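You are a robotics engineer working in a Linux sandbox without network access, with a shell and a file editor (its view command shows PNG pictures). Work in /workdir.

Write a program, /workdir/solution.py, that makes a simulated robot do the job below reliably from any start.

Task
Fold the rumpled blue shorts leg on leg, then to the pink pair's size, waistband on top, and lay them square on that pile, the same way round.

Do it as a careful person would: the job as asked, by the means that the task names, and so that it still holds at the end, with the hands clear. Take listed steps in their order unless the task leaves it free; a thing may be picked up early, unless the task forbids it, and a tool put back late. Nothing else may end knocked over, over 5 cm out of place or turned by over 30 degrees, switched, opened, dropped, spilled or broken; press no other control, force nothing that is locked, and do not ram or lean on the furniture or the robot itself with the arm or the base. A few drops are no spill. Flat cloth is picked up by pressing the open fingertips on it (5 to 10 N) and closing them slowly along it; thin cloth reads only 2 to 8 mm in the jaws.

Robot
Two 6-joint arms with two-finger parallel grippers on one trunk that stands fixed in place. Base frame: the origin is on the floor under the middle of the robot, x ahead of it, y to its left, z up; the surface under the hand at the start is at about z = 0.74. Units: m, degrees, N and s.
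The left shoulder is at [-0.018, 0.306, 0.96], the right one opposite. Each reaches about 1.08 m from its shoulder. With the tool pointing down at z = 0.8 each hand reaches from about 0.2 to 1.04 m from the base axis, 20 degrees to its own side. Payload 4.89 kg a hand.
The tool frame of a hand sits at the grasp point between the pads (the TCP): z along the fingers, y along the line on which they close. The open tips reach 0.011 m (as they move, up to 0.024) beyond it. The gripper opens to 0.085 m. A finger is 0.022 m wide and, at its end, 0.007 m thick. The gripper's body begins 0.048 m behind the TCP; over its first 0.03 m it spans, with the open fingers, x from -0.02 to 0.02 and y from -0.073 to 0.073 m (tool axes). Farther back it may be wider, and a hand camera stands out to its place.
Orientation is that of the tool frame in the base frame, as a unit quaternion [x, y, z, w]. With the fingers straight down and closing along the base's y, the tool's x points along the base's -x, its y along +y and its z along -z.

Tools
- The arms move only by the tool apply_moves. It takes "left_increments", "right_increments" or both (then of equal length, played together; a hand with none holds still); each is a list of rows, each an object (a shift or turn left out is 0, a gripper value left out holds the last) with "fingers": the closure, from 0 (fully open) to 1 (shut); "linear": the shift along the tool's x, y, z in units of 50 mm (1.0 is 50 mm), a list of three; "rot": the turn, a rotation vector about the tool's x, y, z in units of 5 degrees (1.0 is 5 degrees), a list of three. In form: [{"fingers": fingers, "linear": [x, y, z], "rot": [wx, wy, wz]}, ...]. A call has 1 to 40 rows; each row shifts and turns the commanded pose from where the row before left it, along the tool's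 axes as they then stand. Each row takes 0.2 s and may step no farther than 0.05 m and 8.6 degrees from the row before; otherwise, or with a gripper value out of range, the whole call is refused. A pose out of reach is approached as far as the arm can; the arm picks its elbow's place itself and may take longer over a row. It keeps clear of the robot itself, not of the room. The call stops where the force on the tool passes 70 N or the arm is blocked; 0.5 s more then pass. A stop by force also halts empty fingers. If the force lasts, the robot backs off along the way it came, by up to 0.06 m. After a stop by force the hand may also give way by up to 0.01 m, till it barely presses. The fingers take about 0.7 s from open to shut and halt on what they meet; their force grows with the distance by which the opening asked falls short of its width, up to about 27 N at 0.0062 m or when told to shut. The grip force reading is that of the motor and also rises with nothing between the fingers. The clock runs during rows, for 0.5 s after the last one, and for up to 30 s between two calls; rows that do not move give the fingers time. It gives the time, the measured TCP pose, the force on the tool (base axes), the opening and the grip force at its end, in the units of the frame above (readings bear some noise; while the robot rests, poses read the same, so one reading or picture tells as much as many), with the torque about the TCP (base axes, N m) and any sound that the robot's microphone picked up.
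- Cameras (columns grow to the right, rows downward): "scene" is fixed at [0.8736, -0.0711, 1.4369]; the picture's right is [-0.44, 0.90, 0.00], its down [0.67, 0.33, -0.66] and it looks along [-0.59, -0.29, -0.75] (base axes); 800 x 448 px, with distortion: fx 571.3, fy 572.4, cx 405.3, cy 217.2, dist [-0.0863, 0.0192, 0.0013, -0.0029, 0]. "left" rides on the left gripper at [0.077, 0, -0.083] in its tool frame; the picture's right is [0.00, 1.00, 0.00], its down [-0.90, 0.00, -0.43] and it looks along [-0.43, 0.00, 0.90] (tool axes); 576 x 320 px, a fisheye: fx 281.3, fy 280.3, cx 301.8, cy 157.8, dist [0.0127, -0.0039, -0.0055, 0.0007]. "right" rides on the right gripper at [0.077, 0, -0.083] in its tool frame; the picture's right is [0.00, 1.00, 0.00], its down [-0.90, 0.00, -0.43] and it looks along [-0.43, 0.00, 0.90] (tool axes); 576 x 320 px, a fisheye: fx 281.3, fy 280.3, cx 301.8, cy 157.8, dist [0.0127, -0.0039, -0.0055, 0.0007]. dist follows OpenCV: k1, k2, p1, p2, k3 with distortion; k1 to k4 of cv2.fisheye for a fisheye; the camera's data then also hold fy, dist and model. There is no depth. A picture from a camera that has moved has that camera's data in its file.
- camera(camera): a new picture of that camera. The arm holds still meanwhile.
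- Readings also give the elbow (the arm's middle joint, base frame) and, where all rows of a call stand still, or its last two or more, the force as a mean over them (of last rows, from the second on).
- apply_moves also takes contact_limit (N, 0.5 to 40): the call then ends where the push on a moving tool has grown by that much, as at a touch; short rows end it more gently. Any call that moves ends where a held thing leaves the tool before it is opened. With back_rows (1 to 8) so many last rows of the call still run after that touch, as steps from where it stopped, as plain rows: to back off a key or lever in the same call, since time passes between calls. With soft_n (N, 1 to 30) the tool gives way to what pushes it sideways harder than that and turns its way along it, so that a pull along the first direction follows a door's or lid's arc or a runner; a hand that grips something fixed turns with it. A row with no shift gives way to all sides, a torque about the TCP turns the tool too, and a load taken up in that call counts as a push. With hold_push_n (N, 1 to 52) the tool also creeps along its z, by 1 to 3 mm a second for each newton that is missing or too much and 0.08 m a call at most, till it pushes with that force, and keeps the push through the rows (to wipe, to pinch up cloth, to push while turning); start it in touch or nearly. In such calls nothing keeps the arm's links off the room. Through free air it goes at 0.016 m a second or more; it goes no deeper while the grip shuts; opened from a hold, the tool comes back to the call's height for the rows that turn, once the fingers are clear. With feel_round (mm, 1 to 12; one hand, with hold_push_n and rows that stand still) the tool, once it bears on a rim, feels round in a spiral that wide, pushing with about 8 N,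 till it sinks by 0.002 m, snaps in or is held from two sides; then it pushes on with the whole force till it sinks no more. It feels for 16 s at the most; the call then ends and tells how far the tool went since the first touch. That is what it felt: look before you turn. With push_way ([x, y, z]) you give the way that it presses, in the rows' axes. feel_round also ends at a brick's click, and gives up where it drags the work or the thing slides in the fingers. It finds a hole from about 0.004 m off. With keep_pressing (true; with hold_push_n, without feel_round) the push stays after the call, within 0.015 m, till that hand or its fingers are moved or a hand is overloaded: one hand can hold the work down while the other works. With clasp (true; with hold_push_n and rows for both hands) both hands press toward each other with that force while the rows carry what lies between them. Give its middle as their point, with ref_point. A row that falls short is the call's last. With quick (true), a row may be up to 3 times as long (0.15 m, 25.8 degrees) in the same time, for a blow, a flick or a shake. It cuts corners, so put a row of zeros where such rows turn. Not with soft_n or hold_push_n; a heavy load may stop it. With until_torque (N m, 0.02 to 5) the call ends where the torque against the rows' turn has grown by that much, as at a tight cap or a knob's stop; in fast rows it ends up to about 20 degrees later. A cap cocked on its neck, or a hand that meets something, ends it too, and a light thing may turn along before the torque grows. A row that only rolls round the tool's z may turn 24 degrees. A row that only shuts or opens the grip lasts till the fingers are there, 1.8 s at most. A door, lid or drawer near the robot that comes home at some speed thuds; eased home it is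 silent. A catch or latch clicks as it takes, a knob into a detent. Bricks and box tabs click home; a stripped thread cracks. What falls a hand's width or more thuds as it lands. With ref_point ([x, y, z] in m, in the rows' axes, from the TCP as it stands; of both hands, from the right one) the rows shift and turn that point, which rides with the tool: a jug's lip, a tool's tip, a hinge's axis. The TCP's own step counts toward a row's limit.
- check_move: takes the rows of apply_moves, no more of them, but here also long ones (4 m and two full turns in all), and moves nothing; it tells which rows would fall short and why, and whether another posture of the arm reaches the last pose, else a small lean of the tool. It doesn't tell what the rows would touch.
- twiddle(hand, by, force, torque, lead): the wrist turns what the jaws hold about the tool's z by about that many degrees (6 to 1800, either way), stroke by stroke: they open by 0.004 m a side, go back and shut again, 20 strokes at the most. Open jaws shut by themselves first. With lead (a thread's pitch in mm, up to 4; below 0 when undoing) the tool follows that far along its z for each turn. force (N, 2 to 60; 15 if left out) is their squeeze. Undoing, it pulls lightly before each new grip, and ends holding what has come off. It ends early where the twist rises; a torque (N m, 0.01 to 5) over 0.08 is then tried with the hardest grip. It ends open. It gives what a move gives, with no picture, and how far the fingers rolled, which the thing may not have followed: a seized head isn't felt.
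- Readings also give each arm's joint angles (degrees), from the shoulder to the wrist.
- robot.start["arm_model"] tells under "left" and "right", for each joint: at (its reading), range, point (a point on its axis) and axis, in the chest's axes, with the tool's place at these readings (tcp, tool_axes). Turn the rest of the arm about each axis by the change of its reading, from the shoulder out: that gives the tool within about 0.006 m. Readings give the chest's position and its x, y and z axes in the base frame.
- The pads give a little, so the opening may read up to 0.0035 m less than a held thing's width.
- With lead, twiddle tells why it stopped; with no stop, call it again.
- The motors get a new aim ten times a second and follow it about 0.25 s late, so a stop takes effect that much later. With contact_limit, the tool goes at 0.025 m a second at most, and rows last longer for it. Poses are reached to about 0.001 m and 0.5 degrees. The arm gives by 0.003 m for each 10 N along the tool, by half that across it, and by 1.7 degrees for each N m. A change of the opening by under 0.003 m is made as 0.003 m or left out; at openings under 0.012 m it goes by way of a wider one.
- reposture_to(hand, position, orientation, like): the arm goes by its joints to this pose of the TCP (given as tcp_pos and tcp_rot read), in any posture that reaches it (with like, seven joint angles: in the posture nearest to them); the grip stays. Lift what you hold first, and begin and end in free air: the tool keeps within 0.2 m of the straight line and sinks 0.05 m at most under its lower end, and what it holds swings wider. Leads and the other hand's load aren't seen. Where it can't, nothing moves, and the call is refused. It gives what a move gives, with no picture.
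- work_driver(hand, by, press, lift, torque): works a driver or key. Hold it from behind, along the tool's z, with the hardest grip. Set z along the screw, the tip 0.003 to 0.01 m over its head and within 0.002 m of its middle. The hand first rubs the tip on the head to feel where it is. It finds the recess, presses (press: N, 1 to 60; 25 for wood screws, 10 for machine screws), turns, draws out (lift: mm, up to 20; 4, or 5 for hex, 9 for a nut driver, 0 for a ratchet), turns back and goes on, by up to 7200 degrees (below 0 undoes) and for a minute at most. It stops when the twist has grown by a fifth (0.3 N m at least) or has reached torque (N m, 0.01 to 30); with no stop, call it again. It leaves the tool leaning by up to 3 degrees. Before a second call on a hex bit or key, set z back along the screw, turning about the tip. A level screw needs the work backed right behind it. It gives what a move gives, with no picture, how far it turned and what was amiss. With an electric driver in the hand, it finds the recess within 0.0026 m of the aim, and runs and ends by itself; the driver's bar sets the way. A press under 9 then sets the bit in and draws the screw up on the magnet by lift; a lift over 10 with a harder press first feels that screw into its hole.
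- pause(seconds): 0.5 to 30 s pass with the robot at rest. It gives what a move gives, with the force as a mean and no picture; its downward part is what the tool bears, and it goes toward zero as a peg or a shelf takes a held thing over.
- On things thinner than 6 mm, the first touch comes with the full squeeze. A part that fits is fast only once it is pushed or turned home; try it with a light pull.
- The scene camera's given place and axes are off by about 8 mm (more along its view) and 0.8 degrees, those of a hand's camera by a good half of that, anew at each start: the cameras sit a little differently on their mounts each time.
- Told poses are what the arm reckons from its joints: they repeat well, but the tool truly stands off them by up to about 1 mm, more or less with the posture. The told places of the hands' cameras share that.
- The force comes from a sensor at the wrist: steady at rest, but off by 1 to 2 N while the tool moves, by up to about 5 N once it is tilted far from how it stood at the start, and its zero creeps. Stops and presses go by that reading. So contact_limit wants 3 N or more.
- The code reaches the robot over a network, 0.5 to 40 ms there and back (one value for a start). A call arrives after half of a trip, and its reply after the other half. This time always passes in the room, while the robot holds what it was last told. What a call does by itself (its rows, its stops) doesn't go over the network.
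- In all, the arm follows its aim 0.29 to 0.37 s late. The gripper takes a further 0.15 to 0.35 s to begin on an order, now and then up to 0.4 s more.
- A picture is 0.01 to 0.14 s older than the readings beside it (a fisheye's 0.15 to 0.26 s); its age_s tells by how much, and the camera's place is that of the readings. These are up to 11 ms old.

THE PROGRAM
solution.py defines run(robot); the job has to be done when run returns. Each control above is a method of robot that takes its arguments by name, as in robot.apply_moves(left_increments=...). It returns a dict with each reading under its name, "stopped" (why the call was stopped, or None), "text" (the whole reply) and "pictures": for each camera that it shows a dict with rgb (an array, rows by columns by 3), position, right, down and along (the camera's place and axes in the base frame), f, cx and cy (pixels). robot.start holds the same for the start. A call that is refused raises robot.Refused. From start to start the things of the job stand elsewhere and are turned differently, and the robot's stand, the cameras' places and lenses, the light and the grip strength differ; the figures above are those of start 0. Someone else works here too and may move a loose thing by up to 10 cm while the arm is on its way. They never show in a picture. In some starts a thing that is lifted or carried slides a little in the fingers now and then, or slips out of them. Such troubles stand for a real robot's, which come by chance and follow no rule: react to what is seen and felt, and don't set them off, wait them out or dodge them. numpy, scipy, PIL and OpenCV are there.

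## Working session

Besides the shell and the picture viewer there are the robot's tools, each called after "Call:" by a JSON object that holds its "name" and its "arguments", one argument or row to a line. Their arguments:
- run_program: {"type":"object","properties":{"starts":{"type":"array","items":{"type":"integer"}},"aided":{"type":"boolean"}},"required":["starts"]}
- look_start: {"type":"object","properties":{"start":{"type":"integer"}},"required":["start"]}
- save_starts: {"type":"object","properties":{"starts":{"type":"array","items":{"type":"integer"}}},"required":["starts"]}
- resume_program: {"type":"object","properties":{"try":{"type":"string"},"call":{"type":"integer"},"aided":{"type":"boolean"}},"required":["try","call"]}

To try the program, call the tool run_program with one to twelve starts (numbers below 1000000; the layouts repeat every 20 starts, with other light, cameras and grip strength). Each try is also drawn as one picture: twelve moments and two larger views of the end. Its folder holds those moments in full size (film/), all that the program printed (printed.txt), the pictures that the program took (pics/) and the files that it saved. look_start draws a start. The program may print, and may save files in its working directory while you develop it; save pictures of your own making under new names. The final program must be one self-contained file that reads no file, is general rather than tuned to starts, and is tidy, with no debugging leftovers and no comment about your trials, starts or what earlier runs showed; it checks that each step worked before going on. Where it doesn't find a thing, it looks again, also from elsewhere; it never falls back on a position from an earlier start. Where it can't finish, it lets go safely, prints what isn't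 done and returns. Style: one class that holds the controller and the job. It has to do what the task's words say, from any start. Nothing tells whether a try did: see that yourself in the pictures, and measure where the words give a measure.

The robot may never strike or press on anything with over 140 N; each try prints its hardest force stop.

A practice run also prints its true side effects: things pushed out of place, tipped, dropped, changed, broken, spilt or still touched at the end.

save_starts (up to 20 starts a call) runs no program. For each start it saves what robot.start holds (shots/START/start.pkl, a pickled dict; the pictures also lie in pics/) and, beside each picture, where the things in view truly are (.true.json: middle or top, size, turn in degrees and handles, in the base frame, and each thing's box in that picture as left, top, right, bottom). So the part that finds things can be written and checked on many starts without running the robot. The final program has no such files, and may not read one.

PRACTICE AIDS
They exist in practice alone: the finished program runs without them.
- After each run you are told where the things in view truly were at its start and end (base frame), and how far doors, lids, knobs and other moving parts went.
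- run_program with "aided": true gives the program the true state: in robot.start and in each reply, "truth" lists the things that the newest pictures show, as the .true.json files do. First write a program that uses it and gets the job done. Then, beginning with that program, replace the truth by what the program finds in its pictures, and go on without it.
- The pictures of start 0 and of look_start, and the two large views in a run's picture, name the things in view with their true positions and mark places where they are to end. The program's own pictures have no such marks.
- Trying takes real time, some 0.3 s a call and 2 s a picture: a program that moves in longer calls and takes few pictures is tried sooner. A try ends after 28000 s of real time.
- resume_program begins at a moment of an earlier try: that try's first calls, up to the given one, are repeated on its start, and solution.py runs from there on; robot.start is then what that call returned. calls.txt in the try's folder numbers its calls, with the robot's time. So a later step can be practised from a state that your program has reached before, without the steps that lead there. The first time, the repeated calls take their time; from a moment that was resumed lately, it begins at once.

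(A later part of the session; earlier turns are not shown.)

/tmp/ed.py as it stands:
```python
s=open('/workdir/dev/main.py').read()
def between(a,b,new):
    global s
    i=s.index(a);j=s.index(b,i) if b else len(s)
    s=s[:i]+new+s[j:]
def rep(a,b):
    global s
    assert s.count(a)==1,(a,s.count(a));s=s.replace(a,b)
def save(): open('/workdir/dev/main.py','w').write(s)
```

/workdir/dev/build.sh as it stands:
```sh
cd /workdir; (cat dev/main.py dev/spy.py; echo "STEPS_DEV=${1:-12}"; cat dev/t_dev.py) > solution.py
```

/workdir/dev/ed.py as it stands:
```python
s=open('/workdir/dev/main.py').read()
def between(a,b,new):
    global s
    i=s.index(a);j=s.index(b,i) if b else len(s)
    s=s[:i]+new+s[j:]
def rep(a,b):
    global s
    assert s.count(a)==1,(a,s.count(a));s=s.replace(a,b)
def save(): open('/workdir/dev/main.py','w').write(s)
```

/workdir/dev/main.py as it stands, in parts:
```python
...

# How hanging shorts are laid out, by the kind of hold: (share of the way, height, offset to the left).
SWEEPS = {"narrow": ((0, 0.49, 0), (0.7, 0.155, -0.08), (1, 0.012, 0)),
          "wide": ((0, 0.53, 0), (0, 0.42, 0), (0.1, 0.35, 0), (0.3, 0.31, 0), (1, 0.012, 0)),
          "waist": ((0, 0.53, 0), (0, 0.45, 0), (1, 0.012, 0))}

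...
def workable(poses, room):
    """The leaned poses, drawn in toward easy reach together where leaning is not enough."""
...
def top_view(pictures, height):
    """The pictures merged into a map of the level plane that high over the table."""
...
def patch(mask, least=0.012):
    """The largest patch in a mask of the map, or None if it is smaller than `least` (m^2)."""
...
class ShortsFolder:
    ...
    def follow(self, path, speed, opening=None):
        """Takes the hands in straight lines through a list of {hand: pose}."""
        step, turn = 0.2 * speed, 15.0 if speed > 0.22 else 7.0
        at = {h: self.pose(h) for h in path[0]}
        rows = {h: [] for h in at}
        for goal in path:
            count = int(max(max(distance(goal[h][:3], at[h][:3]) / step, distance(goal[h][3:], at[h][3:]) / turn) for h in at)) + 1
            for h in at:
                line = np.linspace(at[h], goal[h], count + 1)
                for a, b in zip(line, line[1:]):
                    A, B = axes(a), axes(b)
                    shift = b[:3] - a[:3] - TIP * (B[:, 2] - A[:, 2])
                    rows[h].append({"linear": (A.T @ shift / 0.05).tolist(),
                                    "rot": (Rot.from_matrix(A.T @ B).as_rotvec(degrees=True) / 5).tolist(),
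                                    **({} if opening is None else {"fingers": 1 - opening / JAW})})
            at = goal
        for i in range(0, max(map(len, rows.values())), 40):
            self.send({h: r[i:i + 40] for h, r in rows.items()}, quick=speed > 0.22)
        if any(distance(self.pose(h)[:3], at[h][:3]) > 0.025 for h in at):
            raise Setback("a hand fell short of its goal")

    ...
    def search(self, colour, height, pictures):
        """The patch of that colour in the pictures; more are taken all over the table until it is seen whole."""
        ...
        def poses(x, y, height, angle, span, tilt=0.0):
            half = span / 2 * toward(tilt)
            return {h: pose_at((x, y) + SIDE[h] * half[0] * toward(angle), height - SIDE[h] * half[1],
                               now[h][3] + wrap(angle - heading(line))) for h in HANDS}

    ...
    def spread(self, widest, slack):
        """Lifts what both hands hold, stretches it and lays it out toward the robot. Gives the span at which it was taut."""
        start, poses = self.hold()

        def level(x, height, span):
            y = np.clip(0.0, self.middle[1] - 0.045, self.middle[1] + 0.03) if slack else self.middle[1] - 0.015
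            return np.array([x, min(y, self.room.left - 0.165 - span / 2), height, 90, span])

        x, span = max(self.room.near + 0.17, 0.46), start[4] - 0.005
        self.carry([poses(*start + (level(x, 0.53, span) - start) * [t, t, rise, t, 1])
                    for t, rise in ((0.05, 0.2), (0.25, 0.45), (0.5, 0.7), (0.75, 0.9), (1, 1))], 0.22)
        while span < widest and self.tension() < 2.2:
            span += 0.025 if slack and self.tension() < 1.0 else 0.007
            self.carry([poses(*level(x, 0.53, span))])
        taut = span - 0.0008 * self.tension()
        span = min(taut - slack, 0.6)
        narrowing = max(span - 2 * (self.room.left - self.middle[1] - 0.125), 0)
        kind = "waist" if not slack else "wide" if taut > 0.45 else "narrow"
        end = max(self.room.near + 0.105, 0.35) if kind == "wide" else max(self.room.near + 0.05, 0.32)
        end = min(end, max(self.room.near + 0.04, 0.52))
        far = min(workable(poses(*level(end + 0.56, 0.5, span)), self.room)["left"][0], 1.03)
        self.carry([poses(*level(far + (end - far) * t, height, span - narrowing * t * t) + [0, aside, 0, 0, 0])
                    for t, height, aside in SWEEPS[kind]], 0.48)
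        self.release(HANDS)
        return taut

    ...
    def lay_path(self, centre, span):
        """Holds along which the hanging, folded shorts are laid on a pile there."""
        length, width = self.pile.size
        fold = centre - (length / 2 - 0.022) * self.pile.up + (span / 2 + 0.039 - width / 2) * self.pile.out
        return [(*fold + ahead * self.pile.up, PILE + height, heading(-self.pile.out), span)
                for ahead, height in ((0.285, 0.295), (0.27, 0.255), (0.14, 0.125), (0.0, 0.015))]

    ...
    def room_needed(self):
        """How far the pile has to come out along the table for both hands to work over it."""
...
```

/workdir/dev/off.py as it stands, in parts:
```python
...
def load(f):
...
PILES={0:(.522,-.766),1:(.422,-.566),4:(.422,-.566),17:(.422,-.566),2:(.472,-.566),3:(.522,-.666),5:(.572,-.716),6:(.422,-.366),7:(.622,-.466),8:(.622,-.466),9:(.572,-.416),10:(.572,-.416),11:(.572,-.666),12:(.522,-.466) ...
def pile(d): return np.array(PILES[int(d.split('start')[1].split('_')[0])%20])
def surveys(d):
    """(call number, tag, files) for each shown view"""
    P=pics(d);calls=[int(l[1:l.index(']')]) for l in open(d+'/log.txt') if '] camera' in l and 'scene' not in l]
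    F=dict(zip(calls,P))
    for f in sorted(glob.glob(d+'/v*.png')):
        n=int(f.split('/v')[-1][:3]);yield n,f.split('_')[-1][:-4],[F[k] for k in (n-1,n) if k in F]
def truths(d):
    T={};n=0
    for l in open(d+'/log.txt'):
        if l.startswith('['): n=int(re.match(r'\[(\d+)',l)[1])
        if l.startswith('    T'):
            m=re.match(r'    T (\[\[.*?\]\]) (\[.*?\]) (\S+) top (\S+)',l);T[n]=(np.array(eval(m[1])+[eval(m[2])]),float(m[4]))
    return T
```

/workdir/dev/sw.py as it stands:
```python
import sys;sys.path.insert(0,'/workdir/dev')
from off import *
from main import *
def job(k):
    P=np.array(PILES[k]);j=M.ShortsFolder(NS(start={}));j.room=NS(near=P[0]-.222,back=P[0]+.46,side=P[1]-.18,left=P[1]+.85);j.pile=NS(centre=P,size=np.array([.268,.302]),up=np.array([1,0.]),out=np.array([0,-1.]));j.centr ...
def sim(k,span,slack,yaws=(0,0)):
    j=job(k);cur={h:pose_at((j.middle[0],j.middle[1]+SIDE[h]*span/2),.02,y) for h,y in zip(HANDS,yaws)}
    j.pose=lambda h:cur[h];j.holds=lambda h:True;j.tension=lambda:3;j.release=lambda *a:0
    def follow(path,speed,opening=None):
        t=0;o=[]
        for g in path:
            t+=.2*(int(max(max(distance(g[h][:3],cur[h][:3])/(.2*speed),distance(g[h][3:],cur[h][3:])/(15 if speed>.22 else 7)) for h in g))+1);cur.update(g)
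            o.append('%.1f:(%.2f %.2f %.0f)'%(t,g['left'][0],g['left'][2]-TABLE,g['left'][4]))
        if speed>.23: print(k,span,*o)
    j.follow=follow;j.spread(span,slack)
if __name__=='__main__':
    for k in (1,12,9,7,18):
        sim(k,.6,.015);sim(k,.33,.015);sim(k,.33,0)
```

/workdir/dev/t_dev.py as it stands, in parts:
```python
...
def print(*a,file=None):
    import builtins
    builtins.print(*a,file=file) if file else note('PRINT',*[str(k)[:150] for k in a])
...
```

View /workdir/dev/m1.png

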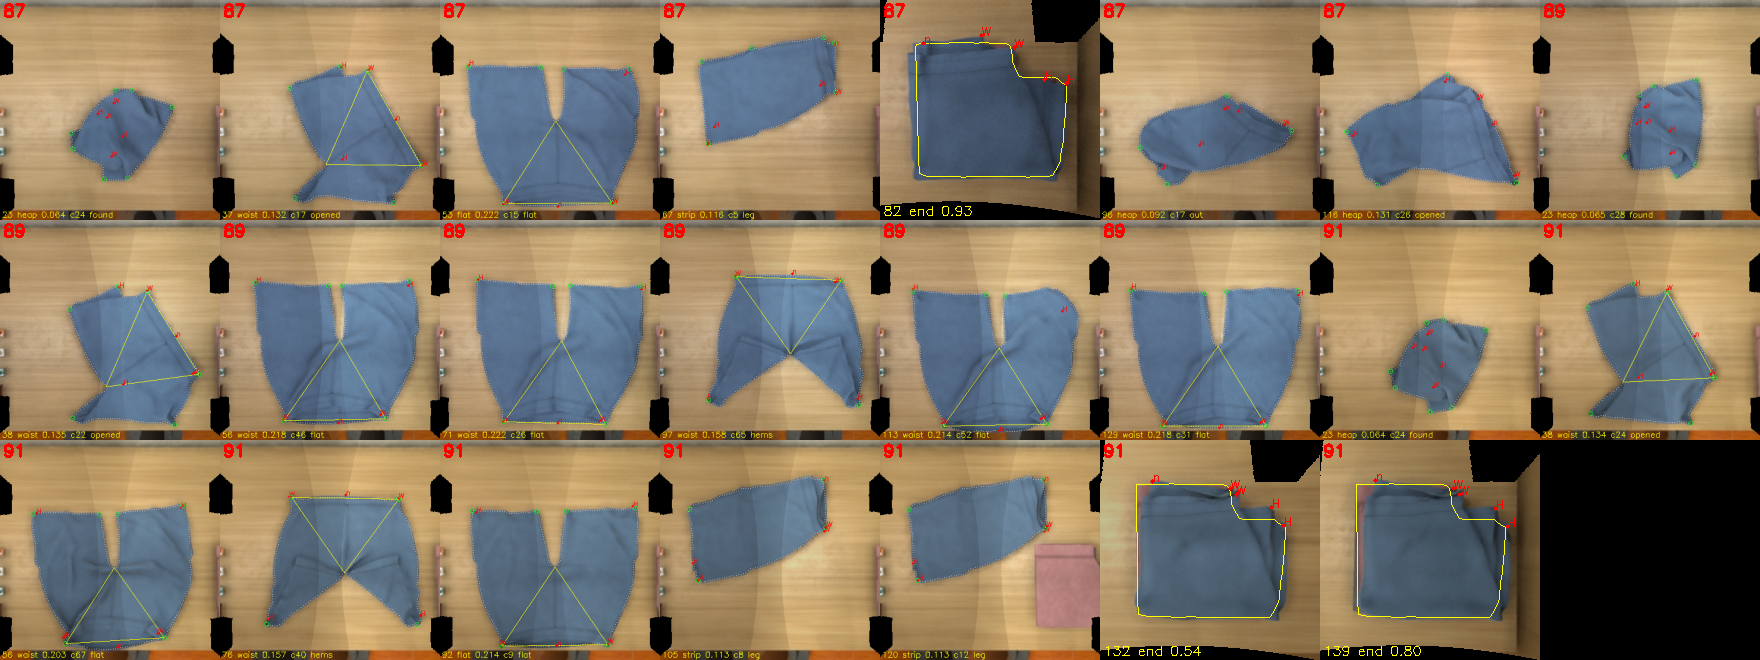

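```bash
cd /workdir && cat > dev/tens.py <<'EOF'
import glob,sys,re,numpy as np
for run in sys.argv[1:]:
  for d in sorted(glob.glob(f'runs/{run}_*'),key=lambda d:int(d.split('start')[1])):
    seq=[];last=None;pend=None;zero=None
    for l in open(d+'/log.txt'):
        m=re.search(r'left=(\d+).*\| l (\[.*?\]) F(\[.*?\]) w(\S+) g\S+ \| r (\[.*?\]) F(\[.*?\]) w(\S+)',l)
        if m:
            pl,fl,pr,fr=[np.array(eval(m[i])) for i in (2,3,5,6)];u=(pl-pr)/np.linalg.norm(pl-pr);T=(fr-fl)@u/2
            if float(m[4])>80: zero=T
            if pl[2]>1.28 and float(m[4])<30: seq.append('%.3f:%.1f'%(np.linalg.norm(pl-pr),T));w=(m[4],m[7])
            elif seq and 'quick' in l and float(m[4])<30: seq.append('end %.1f'%T)
            elif seq and m[1]=='3': seq.append('free %.1f'%T)
        if 'STATE' in l:
            if 'STATE laid flat' in l: print(d[5:8],d.split('start')[1],'z%.1f'%zero,*seq,w,'=>',*l.split('-> ')[1].split()[0:7:2])
            seq=[]
EOF
python3 dev/tens.py 040 037 | grep -v '^037 [79]8' | cut -c1-190
```

```text
040 87 z0.2 0.318:1.0 0.325:0.6 0.334:1.3 0.339:3.3 end 2.8 free 0.1 ('2.9', '2.1') => flat 95 0.222 15
040 89 z-0.7 0.280:0.2 0.285:0.1 0.292:0.8 0.301:0.6 0.306:1.9 0.311:5.8 end 5.8 free -0.0 ('8.1', '2.9') => waist 101 0.218 46
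040 89 z-0.5 0.291:-0.3 0.299:0.8 0.305:5.3 end 6.5 free -0.1 ('2.9', '4.1') => waist 142 0.222 26
040 89 z-0.8 0.304:0.4 0.309:1.2 0.315:4.7 end 5.8 free -0.1 ('4.9', '4.1') => waist 230 0.214 52
040 89 z-0.8 0.297:0.4 0.305:1.5 0.310:4.5 end 4.8 free 0.1 ('5.5', '4.1') => waist 273 0.218 31
040 91 z-0.4 0.278:0.8 0.287:0.7 0.296:1.0 0.300:1.8 0.306:6.8 end 8.3 free -0.4 ('2.8', '2.8') => waist 101 0.203 67
040 91 z0.2 0.312:1.1 0.318:2.2 0.322:4.6 end 6.9 free -0.1 ('4.3', '3.7') => flat 187 0.214 9
040 138 z-0.2 0.304:-0.1 0.309:0.0 0.315:-0.0 0.323:1.5 0.328:3.7 end 7.2 free -0.4 ('4.0', '2.7') => waist 100 0.201 43
040 138 z-0.2 0.323:0.2 0.330:1.2 0.336:3.8 end 3.3 free 0.3 ('4.4', '2.7') => flat 184 0.215 25
040 138 z0.1 0.314:-0.0 0.326:2.9 end 3.8 free -0.2 ('4.4', '3.6') => flat 270 0.224 5
040 158 z-0.4 0.267:-0.2 0.273:-0.0 0.280:1.9 0.284:5.3 end 6.9 free -0.2 ('3.9', '2.7') => waist 98 0.186 75
040 158 z-0.5 0.304:0.4 0.312:1.0 0.318:3.4 end 3.5 free -0.5 ('4.8', '3.6') => heap 182 0.209 6
040 158 z-0.6 0.311:-0.1 0.320:0.0 0.326:2.6 end 2.0 free -0.2 ('4.8', '6.3') => waist 268 0.203 23
040 178 z0.1 0.322:0.5 0.329:0.7 0.334:2.0 0.341:6.1 end 7.8 free -0.1 ('2.7', '6.3') => waist 101 0.196 27
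040 178 z-0.0 0.310:0.1 0.314:0.6 0.321:2.8 end 1.6 free -0.1 ('2.7', '4.0') => flat 142 0.227 8
040 178 z-0.1 0.318:-0.0 0.328:0.9 0.334:2.9 end 5.7 free -0.2 ('5.7', '2.7') => flat 234 0.216 6
040 198 z-0.8 0.321:-0.1 0.327:0.7 0.332:2.0 0.340:6.4 end 6.9 free -0.5 ('2.9', '2.9') => waist 100 0.193 64
040 198 z-0.6 0.295:0.3 0.300:1.0 0.304:3.3 end 2.9 free -0.3 ('4.8', '3.8') => waist 136 0.205 43
040 198 z-0.5 0.317:0.2 0.321:0.6 0.328:3.0 end 1.2 free -0.1 ('9.3', '5.8') => waist 210 0.194 26
040 218 z-0.1 0.319:0.4 0.322:0.6 0.328:1.5 0.334:4.5 end 7.4 free -0.1 ('4.0', '9.6') => flat 98 0.222 4
040 218 z-0.7 0.323:0.7 0.330:2.7 end 2.0 free 0.0 ('5.2', '4.4') => flat 183 0.226 2
040 218 z-0.5 0.317:0.1 0.324:1.3 0.329:3.7 end 5.5 free -0.2 ('5.2', '4.4') => flat 261 0.224 3
040 238 z0.3 0.318:0.6 0.325:1.1 0.330:2.2 end 2.6 free 0.5 ('4.3', '1.9') => flat 108 0.218 5
040 238 z0.2 0.321:0.7 0.328:1.6 0.334:4.0 end 6.3 free 0.0 ('5.1', '1.9') => flat 200 0.222 3
040 238 z0.2 0.324:0.9 0.327:1.3 0.332:3.3 end 4.2 free -0.1 ('7.6', '1.9') => flat 288 0.212 8
040 258 z0.0 0.310:0.5 0.319:0.7 0.325:1.1 0.332:3.8 end 2.3 free 0.1 ('3.6', '3.2') => flat 99 0.219 8
040 258 z-0.3 0.310:0.6 0.321:1.9 0.326:5.3 end 4.6 free 0.1 ('4.3', '3.6') => flat 177 0.219 2
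040 258 z-0.3 0.322:0.6 0.324:1.3 0.330:5.5 end 7.7 free 0.1 ('4.7', '4.7') => flat 261 0.221 3
040 338 z0.5 0.312:-0.2 0.321:0.3 0.327:0.9 0.334:4.5 end 2.3 free -0.2 ('4.2', '2.7') => waist 97 0.192 43
040 338 z0.8 0.319:0.5 0.327:1.7 0.332:5.1 end 7.1 free -0.0 ('4.9', '4.9') => flat 244 0.219 2
040 398 z-0.0 0.265:0.3 0.268:0.1 0.274:0.3 0.282:0.4 0.289:0.7 0.296:2.6 end 2.5 free -0.2 ('4.0', '2.9') => waist 96 0.187 57
040 398 z-0.0 0.294:0.6 0.300:1.9 0.305:6.4 end 5.6 free -0.2 ('4.4', '3.2') => heap 237 0.173 64
037 60 z-0.1 0.304:0.1 0.315:0.4 0.322:0.6 0.327:2.9 end 3.4 free -0.4 ('2.4', '2.9') => waist 102 0.217 32
037 60 z-0.1 0.303:0.3 0.309:2.3 end 3.3 free -0.0 ('3.6', '3.6') => waist 142 0.218 49
037 60 z-0.1 0.303:0.1 0.311:0.1 0.317:0.5 0.326:2.5 end 1.6 free -0.0 ('10.3', '4.1') => flat 225 0.216 10
037 60 z-0.1 0.271:0.5 0.278:0.6 0.284:0.6 0.290:1.3 0.296:6.2 end 7.9 free 0.2 ('2.9', '2.9') => waist 568 0.208 85
037 60 z-0.0 0.307:0.2 0.312:0.5 0.321:1.9 0.326:4.2 end 1.8 free -0.0 ('3.6', '9.1') => flat 814 0.209 24
037 61 z0.2 0.276:0.1 0.283:0.4 0.288:0.2 0.296:1.4 0.303:4.3 end 5.0 free -0.5 ('3.0', '3.0') => waist 100 0.208 42
037 61 z-0.1 0.294:-0.2 0.301:0.5 0.308:3.3 end 5.0 free -0.2 ('3.0', '3.0') => waist 182 0.210 35
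037 61 z0.0 0.289:-0.4 0.297:-0.0 0.305:2.4 end 3.7 free 0.1 ('4.1', '4.4') => waist 220 0.221 24
037 61 z-0.3 0.298:-0.3 0.306:0.8 0.312:4.2 end 4.6 free -0.2 ('5.2', '4.1') => waist 305 0.208 37
037 61 z-0.4 0.290:-0.3 0.299:0.8 0.304:4.2 end 4.2 free -0.1 ('3.7', '4.4') => flat 339 0.221 26
037 62 z-0.4 0.312:0.3 0.320:1.0 0.327:0.3 0.333:1.0 0.341:3.4 end 3.9 free -0.6 ('7.9', '4.3') => flat 95 0.221 9
037 63 z-0.3 0.302:0.5 0.311:1.2 0.318:1.5 0.324:3.7 end 4.5 free 0.2 ('2.9', '4.8') => waist 100 0.207 45
037 63 z-0.2 0.298:0.5 0.307:1.0 0.314:2.8 end 2.7 free 0.2 ('4.4', '4.4') => flat 135 0.219 5
037 65 z0.2 0.315:0.3 0.322:0.7 0.328:1.6 0.334:5.5 end 6.5 free -0.2 ('2.9', '7.2') => waist 98 0.208 43
037 65 z0.3 0.299:0.6 0.303:0.5 0.310:3.3 end 2.0 free -0.3 ('4.9', '2.9') => flat 138 0.210 6
037 65 z0.1 0.249:0.1 0.256:0.7 0.264:0.3 0.269:0.8 0.278:0.7 0.283:0.8 0.292:0.9 0.298:1.0 0.304:1.4 0.311:2.4 end 2.8 free 0.1 ('2.9', '4.1') => waist 478 0.196 13
037 65 z0.4 0.298:-0.2 0.303:0.5 0.311:2.0 0.316:4.3 end 5.0 free 0.2 ('3.2', '4.1') => flat 513 0.212 1
037 65 z0.2 0.297:0.6 0.303:1.1 0.310:2.0 0.315:4.3 end 2.7 free -0.4 ('4.3', '7.5') => flat 752 0.207 11
037 66 z0.5 0.300:0.4 0.306:0.5 0.314:0.7 0.322:0.7 0.327:1.9 0.333:6.5 end 9.2 free 0.1 ('1.9', '2.4') => flat 95 0.224 6
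037 67 z-0.5 0.255:-0.3 0.261:-0.3 0.270:0.1 0.276:0.7 0.282:0.6 0.289:4.2 end 3.1 free -0.3 ('2.9', '2.9') => waist 101 0.204 86
037 67 z-0.1 0.325:0.1 0.330:0.6 0.336:0.8 0.342:4.6 end 6.8 free -0.7 ('2.9', '8.7') => flat 185 0.218 19
037 69 z-0.1 0.259:0.2 0.266:0.6 0.274:0.9 0.279:1.4 0.286:5.3 end 11.9 free -0.1 ('2.7', '2.7') => waist 98 0.186 86
037 69 z-0.9 0.315:0.2 0.322:0.4 0.328:2.2 0.332:7.2 end 7.9 free 0.1 ('3.2', '3.6') => flat 184 0.209 23
037 71 z0.4 0.275:0.4 0.281:0.6 0.288:0.9 0.295:2.0 0.300:6.1 end 7.0 free 0.4 ('3.1', '2.3') => waist 96 0.195 81
037 71 z0.1 0.323:0.6 0.325:1.0 0.331:4.2 end 1.9 free 0.4 ('4.7', '3.1') => flat 181 0.215 19
037 71 z0.8 0.304:0.4 0.312:1.0 0.317:0.9 0.324:1.8 0.330:6.3 end 5.4 free 0.4 ('2.7', '2.0') => flat 471 0.212 13
037 72 z0.6 0.299:0.3 0.308:1.1 0.314:0.8 0.320:0.8 0.327:3.8 end 6.1 free 0.2 ('2.9', '2.2') => waist 92 0.221 23
037 72 z0.7 0.307:0.9 0.314:1.5 0.320:4.4 end 4.2 free -0.0 ('2.9', '3.6') => flat 127 0.222 3
```

```bash
cd /workdir && cp dev/main.py dev/main_039.py && cat > /tmp/e.py <<'EOF'
exec(open('/workdir/dev/ed.py').read())
rep('''# How hanging shorts are laid out, by the kind of hold: (share of the way, height, offset to the left).
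SWEEPS = {"narrow": ((0, 0.49, 0), (0.7, 0.155, -0.08), (1, 0.012, 0)),
          "wide": ((0, 0.53, 0), (0, 0.42, 0), (0.1, 0.35, 0), (0.3, 0.31, 0), (1, 0.012, 0)),
          "waist": ((0, 0.53, 0), (0, 0.45, 0), (1, 0.012, 0))}''',
'''# How hanging shorts are swung out and laid down, by the kind of hold: (share of the way back, height, offset to the left).
SWEEPS = {"narrow": ((0, 0.5, 0), (0, 0.43, -0.007), (0.117, 0.37, -0.013), (0.7, 0.135, -0.08), (1, 0.012, 0)),
          "wide": ((0, 0.48, 0), (0, 0.39, 0), (0.1, 0.31, 0), (1, 0.012, 0)),
          "waist": ((0, 0.52, 0), (0, 0.43, 0), (0.1, 0.36, 0), (1, 0.012, 0))}''')
rep("step, turn = 0.2 * speed, 15.0 if speed > 0.22 else 7.0","step, turn = 0.2 * speed, 40 * speed if speed > 0.22 else 7.0")
rep('''        x, span = max(self.room.near + 0.17, 0.46), start[4] - 0.005
''','''        end = max(self.room.near + 0.045, 0.325)
        far = min(end + 0.49, 1.03, self.room.back - 0.05)
        x, span = far - 0.36, start[4] - 0.005
''')
rep('''        end = max(self.room.near + 0.105, 0.35) if kind == "wide" else max(self.room.near + 0.05, 0.32)
        end = min(end, max(self.room.near + 0.04, 0.52))
        far = min(workable(poses(*level(end + 0.56, 0.5, span)), self.room)["left"][0], 1.03)
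''','')
rep("for t, height, aside in SWEEPS[kind]], 0.48)","for t, height, aside in SWEEPS[kind]], 0.62)")
rep("stretches it and lays it out toward the robot.","stretches it, swings it out and lays it down toward the robot.")
rep("(span / 2 + 0.039 - width / 2)","(span / 2 + 0.039 - 0.004 * self.drawn - width / 2)")
save()
EOF
python3 /tmp/e.py && sh dev/build.sh 14 && python3 dev/fake.py 6 0 18 | grep -E 'PRINT|Trace|DONE' | cut -c1-200
sed -i 's/(15 if speed>.22 else 7)/(40*speed if speed>.22 else 7)/; s/for k in (1,12,9,7,18)/for k in (6,16,0,5,18)/' dev/sw.py && python3 dev/sw.py
```

```text
   # PRINT Done: the blue shorts lie neatly folded on the pile.
   # DONE ['sought', 'found', 'opened by the hems', 'laid flat', 'leg on leg', 'on the pile', 'neat'] t 113.2
   # PRINT Setback: the pile is partly hidden
   # PRINT Not done: the blue shorts do not lie neatly folded on the pile; they were last shaken out
   # DONE ['sought', 'found', 'opened by the hems', 'laid flat', 'leg on leg', 'on the pile', 'found untidy', 'shaken out', 'opened by the hems', 'shaken out', 'opened by the hems', 'shaken out', 'ope
   # PRINT Setback: the pile is partly hidden
   # PRINT Not done: the blue shorts do not lie neatly folded on the pile; they were last shaken out
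   # DONE ['sought', 'found', 'opened by the hems', 'laid flat', 'leg on leg', 'on the pile', 'found untidy', 'shaken out', 'opened by the hems', 'shaken out', 'opened by the hems', 'shaken out', 'ope
6 0.6 0.2:(0.57 0.51 0) 0.4:(0.69 0.50 0) 0.6:(0.81 0.48 7) 0.8:(0.81 0.39 3) 1.0:(0.77 0.31 0) 1.2:(0.68 0.25 0) 1.4:(0.59 0.19 0) 1.6:(0.50 0.13 0) 1.8:(0.41 0.07 0) 2.0:(0.32 0.01 -3)
6 0.33 0.2:(0.57 0.52 0) 0.4:(0.69 0.51 0) 0.6:(0.81 0.50 12) 0.8:(0.81 0.43 3) 1.0:(0.76 0.37 0) 1.2:(0.69 0.31 0) 1.4:(0.61 0.25 0) 1.6:(0.54 0.19 0) 1.8:(0.47 0.14 0) 2.0:(0.40 0.07 0) 2.2:(0.33 0.01 0)
6 0.33 0.2:(0.57 0.53 0) 0.4:(0.69 0.52 0) 0.6:(0.81 0.52 13) 0.8:(0.81 0.43 3) 1.0:(0.77 0.36 0) 1.2:(0.68 0.29 0) 1.4:(0.59 0.22 0) 1.6:(0.50 0.15 0) 1.8:(0.41 0.08 0) 2.0:(0.32 0.01 -0)
16 0.6 0.2:(0.57 0.51 0) 0.4:(0.69 0.50 7) 0.6:(0.81 0.48 20) 0.8:(0.81 0.39 11) 1.0:(0.77 0.31 0) 1.2:(0.68 0.25 0) 1.4:(0.59 0.19 0) 1.6:(0.50 0.13 0) 1.8:(0.41 0.07 0) 2.0:(0.32 0.01 0)
16 0.33 0.2:(0.57 0.52 0) 0.4:(0.69 0.51 8) 0.6:(0.81 0.50 22) 0.8:(0.81 0.43 15) 1.0:(0.76 0.37 2) 1.2:(0.69 0.31 0) 1.4:(0.61 0.25 0) 1.6:(0.54 0.19 0) 1.8:(0.47 0.14 0) 2.0:(0.40 0.07 0) 2.2:(0.33 0.01 0)
16 0.33 0.2:(0.57 0.53 0) 0.4:(0.69 0.52 12) 0.6:(0.81 0.52 26) 0.8:(0.81 0.43 17) 1.0:(0.77 0.36 5) 1.2:(0.68 0.29 0) 1.4:(0.59 0.22 0) 1.6:(0.50 0.15 0) 1.8:(0.41 0.08 0) 2.0:(0.32 0.01 0)
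0 0.6 0.2:(0.59 0.51 6) 0.4:(0.71 0.50 16) 0.6:(0.83 0.48 28) 0.8:(0.83 0.39 21) 1.0:(0.79 0.31 8) 1.2:(0.70 0.25 0) 1.4:(0.61 0.19 0) 1.6:(0.52 0.13 0) 1.8:(0.43 0.07 0) 2.0:(0.34 0.01 0)
0 0.33 0.2:(0.59 0.52 6) 0.4:(0.71 0.51 17) 0.6:(0.83 0.50 30) 0.8:(0.83 0.43 24) 1.0:(0.78 0.37 13) 1.2:(0.71 0.31 1) 1.4:(0.63 0.25 0) 1.6:(0.56 0.19 0) 1.8:(0.49 0.14 0) 2.0:(0.42 0.07 0) 2.2:(0.35 0.01 0)
0 0.33 0.2:(0.59 0.53 9) 0.4:(0.71 0.52 20) 0.6:(0.83 0.52 35) 0.8:(0.83 0.43 27) 1.0:(0.79 0.36 15) 1.2:(0.70 0.29 0) 1.4:(0.61 0.22 0) 1.6:(0.52 0.15 0) 1.8:(0.43 0.08 0) 2.0:(0.34 0.01 0)
5 0.6 0.2:(0.65 0.51 7) 0.4:(0.77 0.50 18) 0.6:(0.89 0.48 32) 0.8:(0.89 0.39 24) 1.0:(0.84 0.31 11) 1.2:(0.75 0.25 0) 1.4:(0.66 0.19 0) 1.6:(0.57 0.13 0) 1.8:(0.48 0.07 0) 2.0:(0.39 0.01 0)
5 0.33 0.2:(0.65 0.52 7) 0.4:(0.77 0.51 20) 0.6:(0.89 0.50 34) 0.8:(0.89 0.43 28) 1.0:(0.83 0.37 15) 1.2:(0.76 0.31 3) 1.4:(0.68 0.25 0) 1.6:(0.61 0.19 0) 1.8:(0.54 0.14 0) 2.0:(0.47 0.07 0) 2.2:(0.39 0.01 0)
5 0.33 0.2:(0.65 0.53 11) 0.4:(0.77 0.52 23) 0.6:(0.89 0.52 39) 0.8:(0.89 0.43 30) 1.0:(0.84 0.36 18) 1.2:(0.75 0.29 1) 1.4:(0.66 0.22 0) 1.6:(0.57 0.15 0) 1.8:(0.48 0.08 0) 2.0:(0.39 0.01 0)
18 0.6 0.2:(0.79 0.51 11) 0.4:(0.91 0.50 27) 0.6:(1.03 0.48 46) 0.8:(1.03 0.39 37) 1.0:(0.98 0.31 21) 1.2:(0.89 0.25 1) 1.4:(0.81 0.19 0) 1.6:(0.72 0.13 0) 1.8:(0.63 0.07 0) 2.0:(0.55 0.01 0)
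18 0.33 0.2:(0.79 0.52 14) 0.4:(0.91 0.51 30) 0.6:(1.03 0.50 52) 0.8:(1.03 0.43 44) 1.0:(0.97 0.37 28) 1.2:(0.90 0.31 11) 1.4:(0.83 0.25 0) 1.6:(0.76 0.19 0) 1.8:(0.69 0.14 0) 2.0:(0.62 0.07 0) 2.2:(0.55 0.01 0)
18 0.33 0.2:(0.79 0.53 14) 0.4:(0.91 0.52 31) 0.6:(1.03 0.52 53) 0.8:(1.03 0.43 43) 1.0:(0.98 0.36 26) 1.2:(0.89 0.29 5) 1.4:(0.81 0.22 0) 1.6:(0.72 0.15 0) 1.8:(0.63 0.08 0) 2.0:(0.55 0.01 0)
```

```bash
cd /workdir && cat > /tmp/rn.py <<'EOF'
import sys;sys.path.insert(0,'/workdir/dev')
from sw import *
for k in (0,3,5,7,11,16,18,19,14): print(k,PILES[k],round(job(k).room_needed(),2))
for d in ('runs/039_start198','runs/039_start80','runs/039_start125','runs/040_start91','runs/040_start87'):
    T=truths(d)
    for n,tag,f in surveys(d):
        if 'strip' in tag:
            s=M.patch(M.top_view([load(x) for x in f],.008).blue);P=pile(d);o=s.outline-P
            near=o[o[:,0]<.145]
            print(d,n,tag,'rightmost y of strip within the pile x range',near[:,1].min().round(3),(T[n][0][:,:2]-P).round(2).tolist())
EOF
python3 /tmp/rn.py
```

```text
0 (0.522, -0.766) 0.24
3 (0.522, -0.666) 0.16
5 (0.572, -0.716) 0.24
7 (0.622, -0.466) 0.06
11 (0.572, -0.666) 0.2
16 (0.422, -0.666) 0.1
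18 (0.722, -0.466) 0.16
19 (0.472, -0.666) 0.12
14 (0.422, -0.616) 0.06
runs/039_start198 127 strip rightmost y of strip within the pile x range 0.29 [[-0.03, 0.7], [-0.11, 0.73], [0.05, 0.29], [0.06, 0.28], [0.22, 0.3]]
runs/039_start198 142 badstrip rightmost y of strip within the pile x range 0.314 [[-0.03, 0.7], [-0.11, 0.73], [0.04, 0.32], [0.06, 0.32], [0.22, 0.31]]
runs/039_start80 73 strip rightmost y of strip within the pile x range 0.372 [[0.03, 0.75], [0.03, 0.74], [0.2, 0.29], [0.17, 0.31], [0.33, 0.32]]
runs/039_start80 88 strip rightmost y of strip within the pile x range 0.37 [[0.03, 0.75], [0.03, 0.74], [0.2, 0.29], [0.17, 0.31], [0.33, 0.32]]
runs/039_start125 65 strip rightmost y of strip within the pile x range 0.378 [[0.02, 0.73], [0.03, 0.73], [0.2, 0.28], [0.18, 0.3], [0.36, 0.31]]
runs/039_start125 80 strip rightmost y of strip within the pile x range 0.382 [[0.02, 0.73], [0.03, 0.73], [0.2, 0.28], [0.18, 0.31], [0.36, 0.31]]
runs/040_start91 105 strip rightmost y of strip within the pile x range 0.392 [[0.07, 0.77], [0.02, 0.75], [0.18, 0.33], [0.2, 0.32], [0.35, 0.33]]
runs/040_start91 120 strip rightmost y of strip within the pile x range 0.392 [[0.07, 0.77], [0.02, 0.75], [0.18, 0.33], [0.2, 0.32], [0.35, 0.33]]
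runs/040_start87 67 strip rightmost y of strip within the pile x range 0.354 [[0.06, 0.7], [0.0, 0.73], [0.18, 0.29], [0.2, 0.34], [0.34, 0.3]]
```

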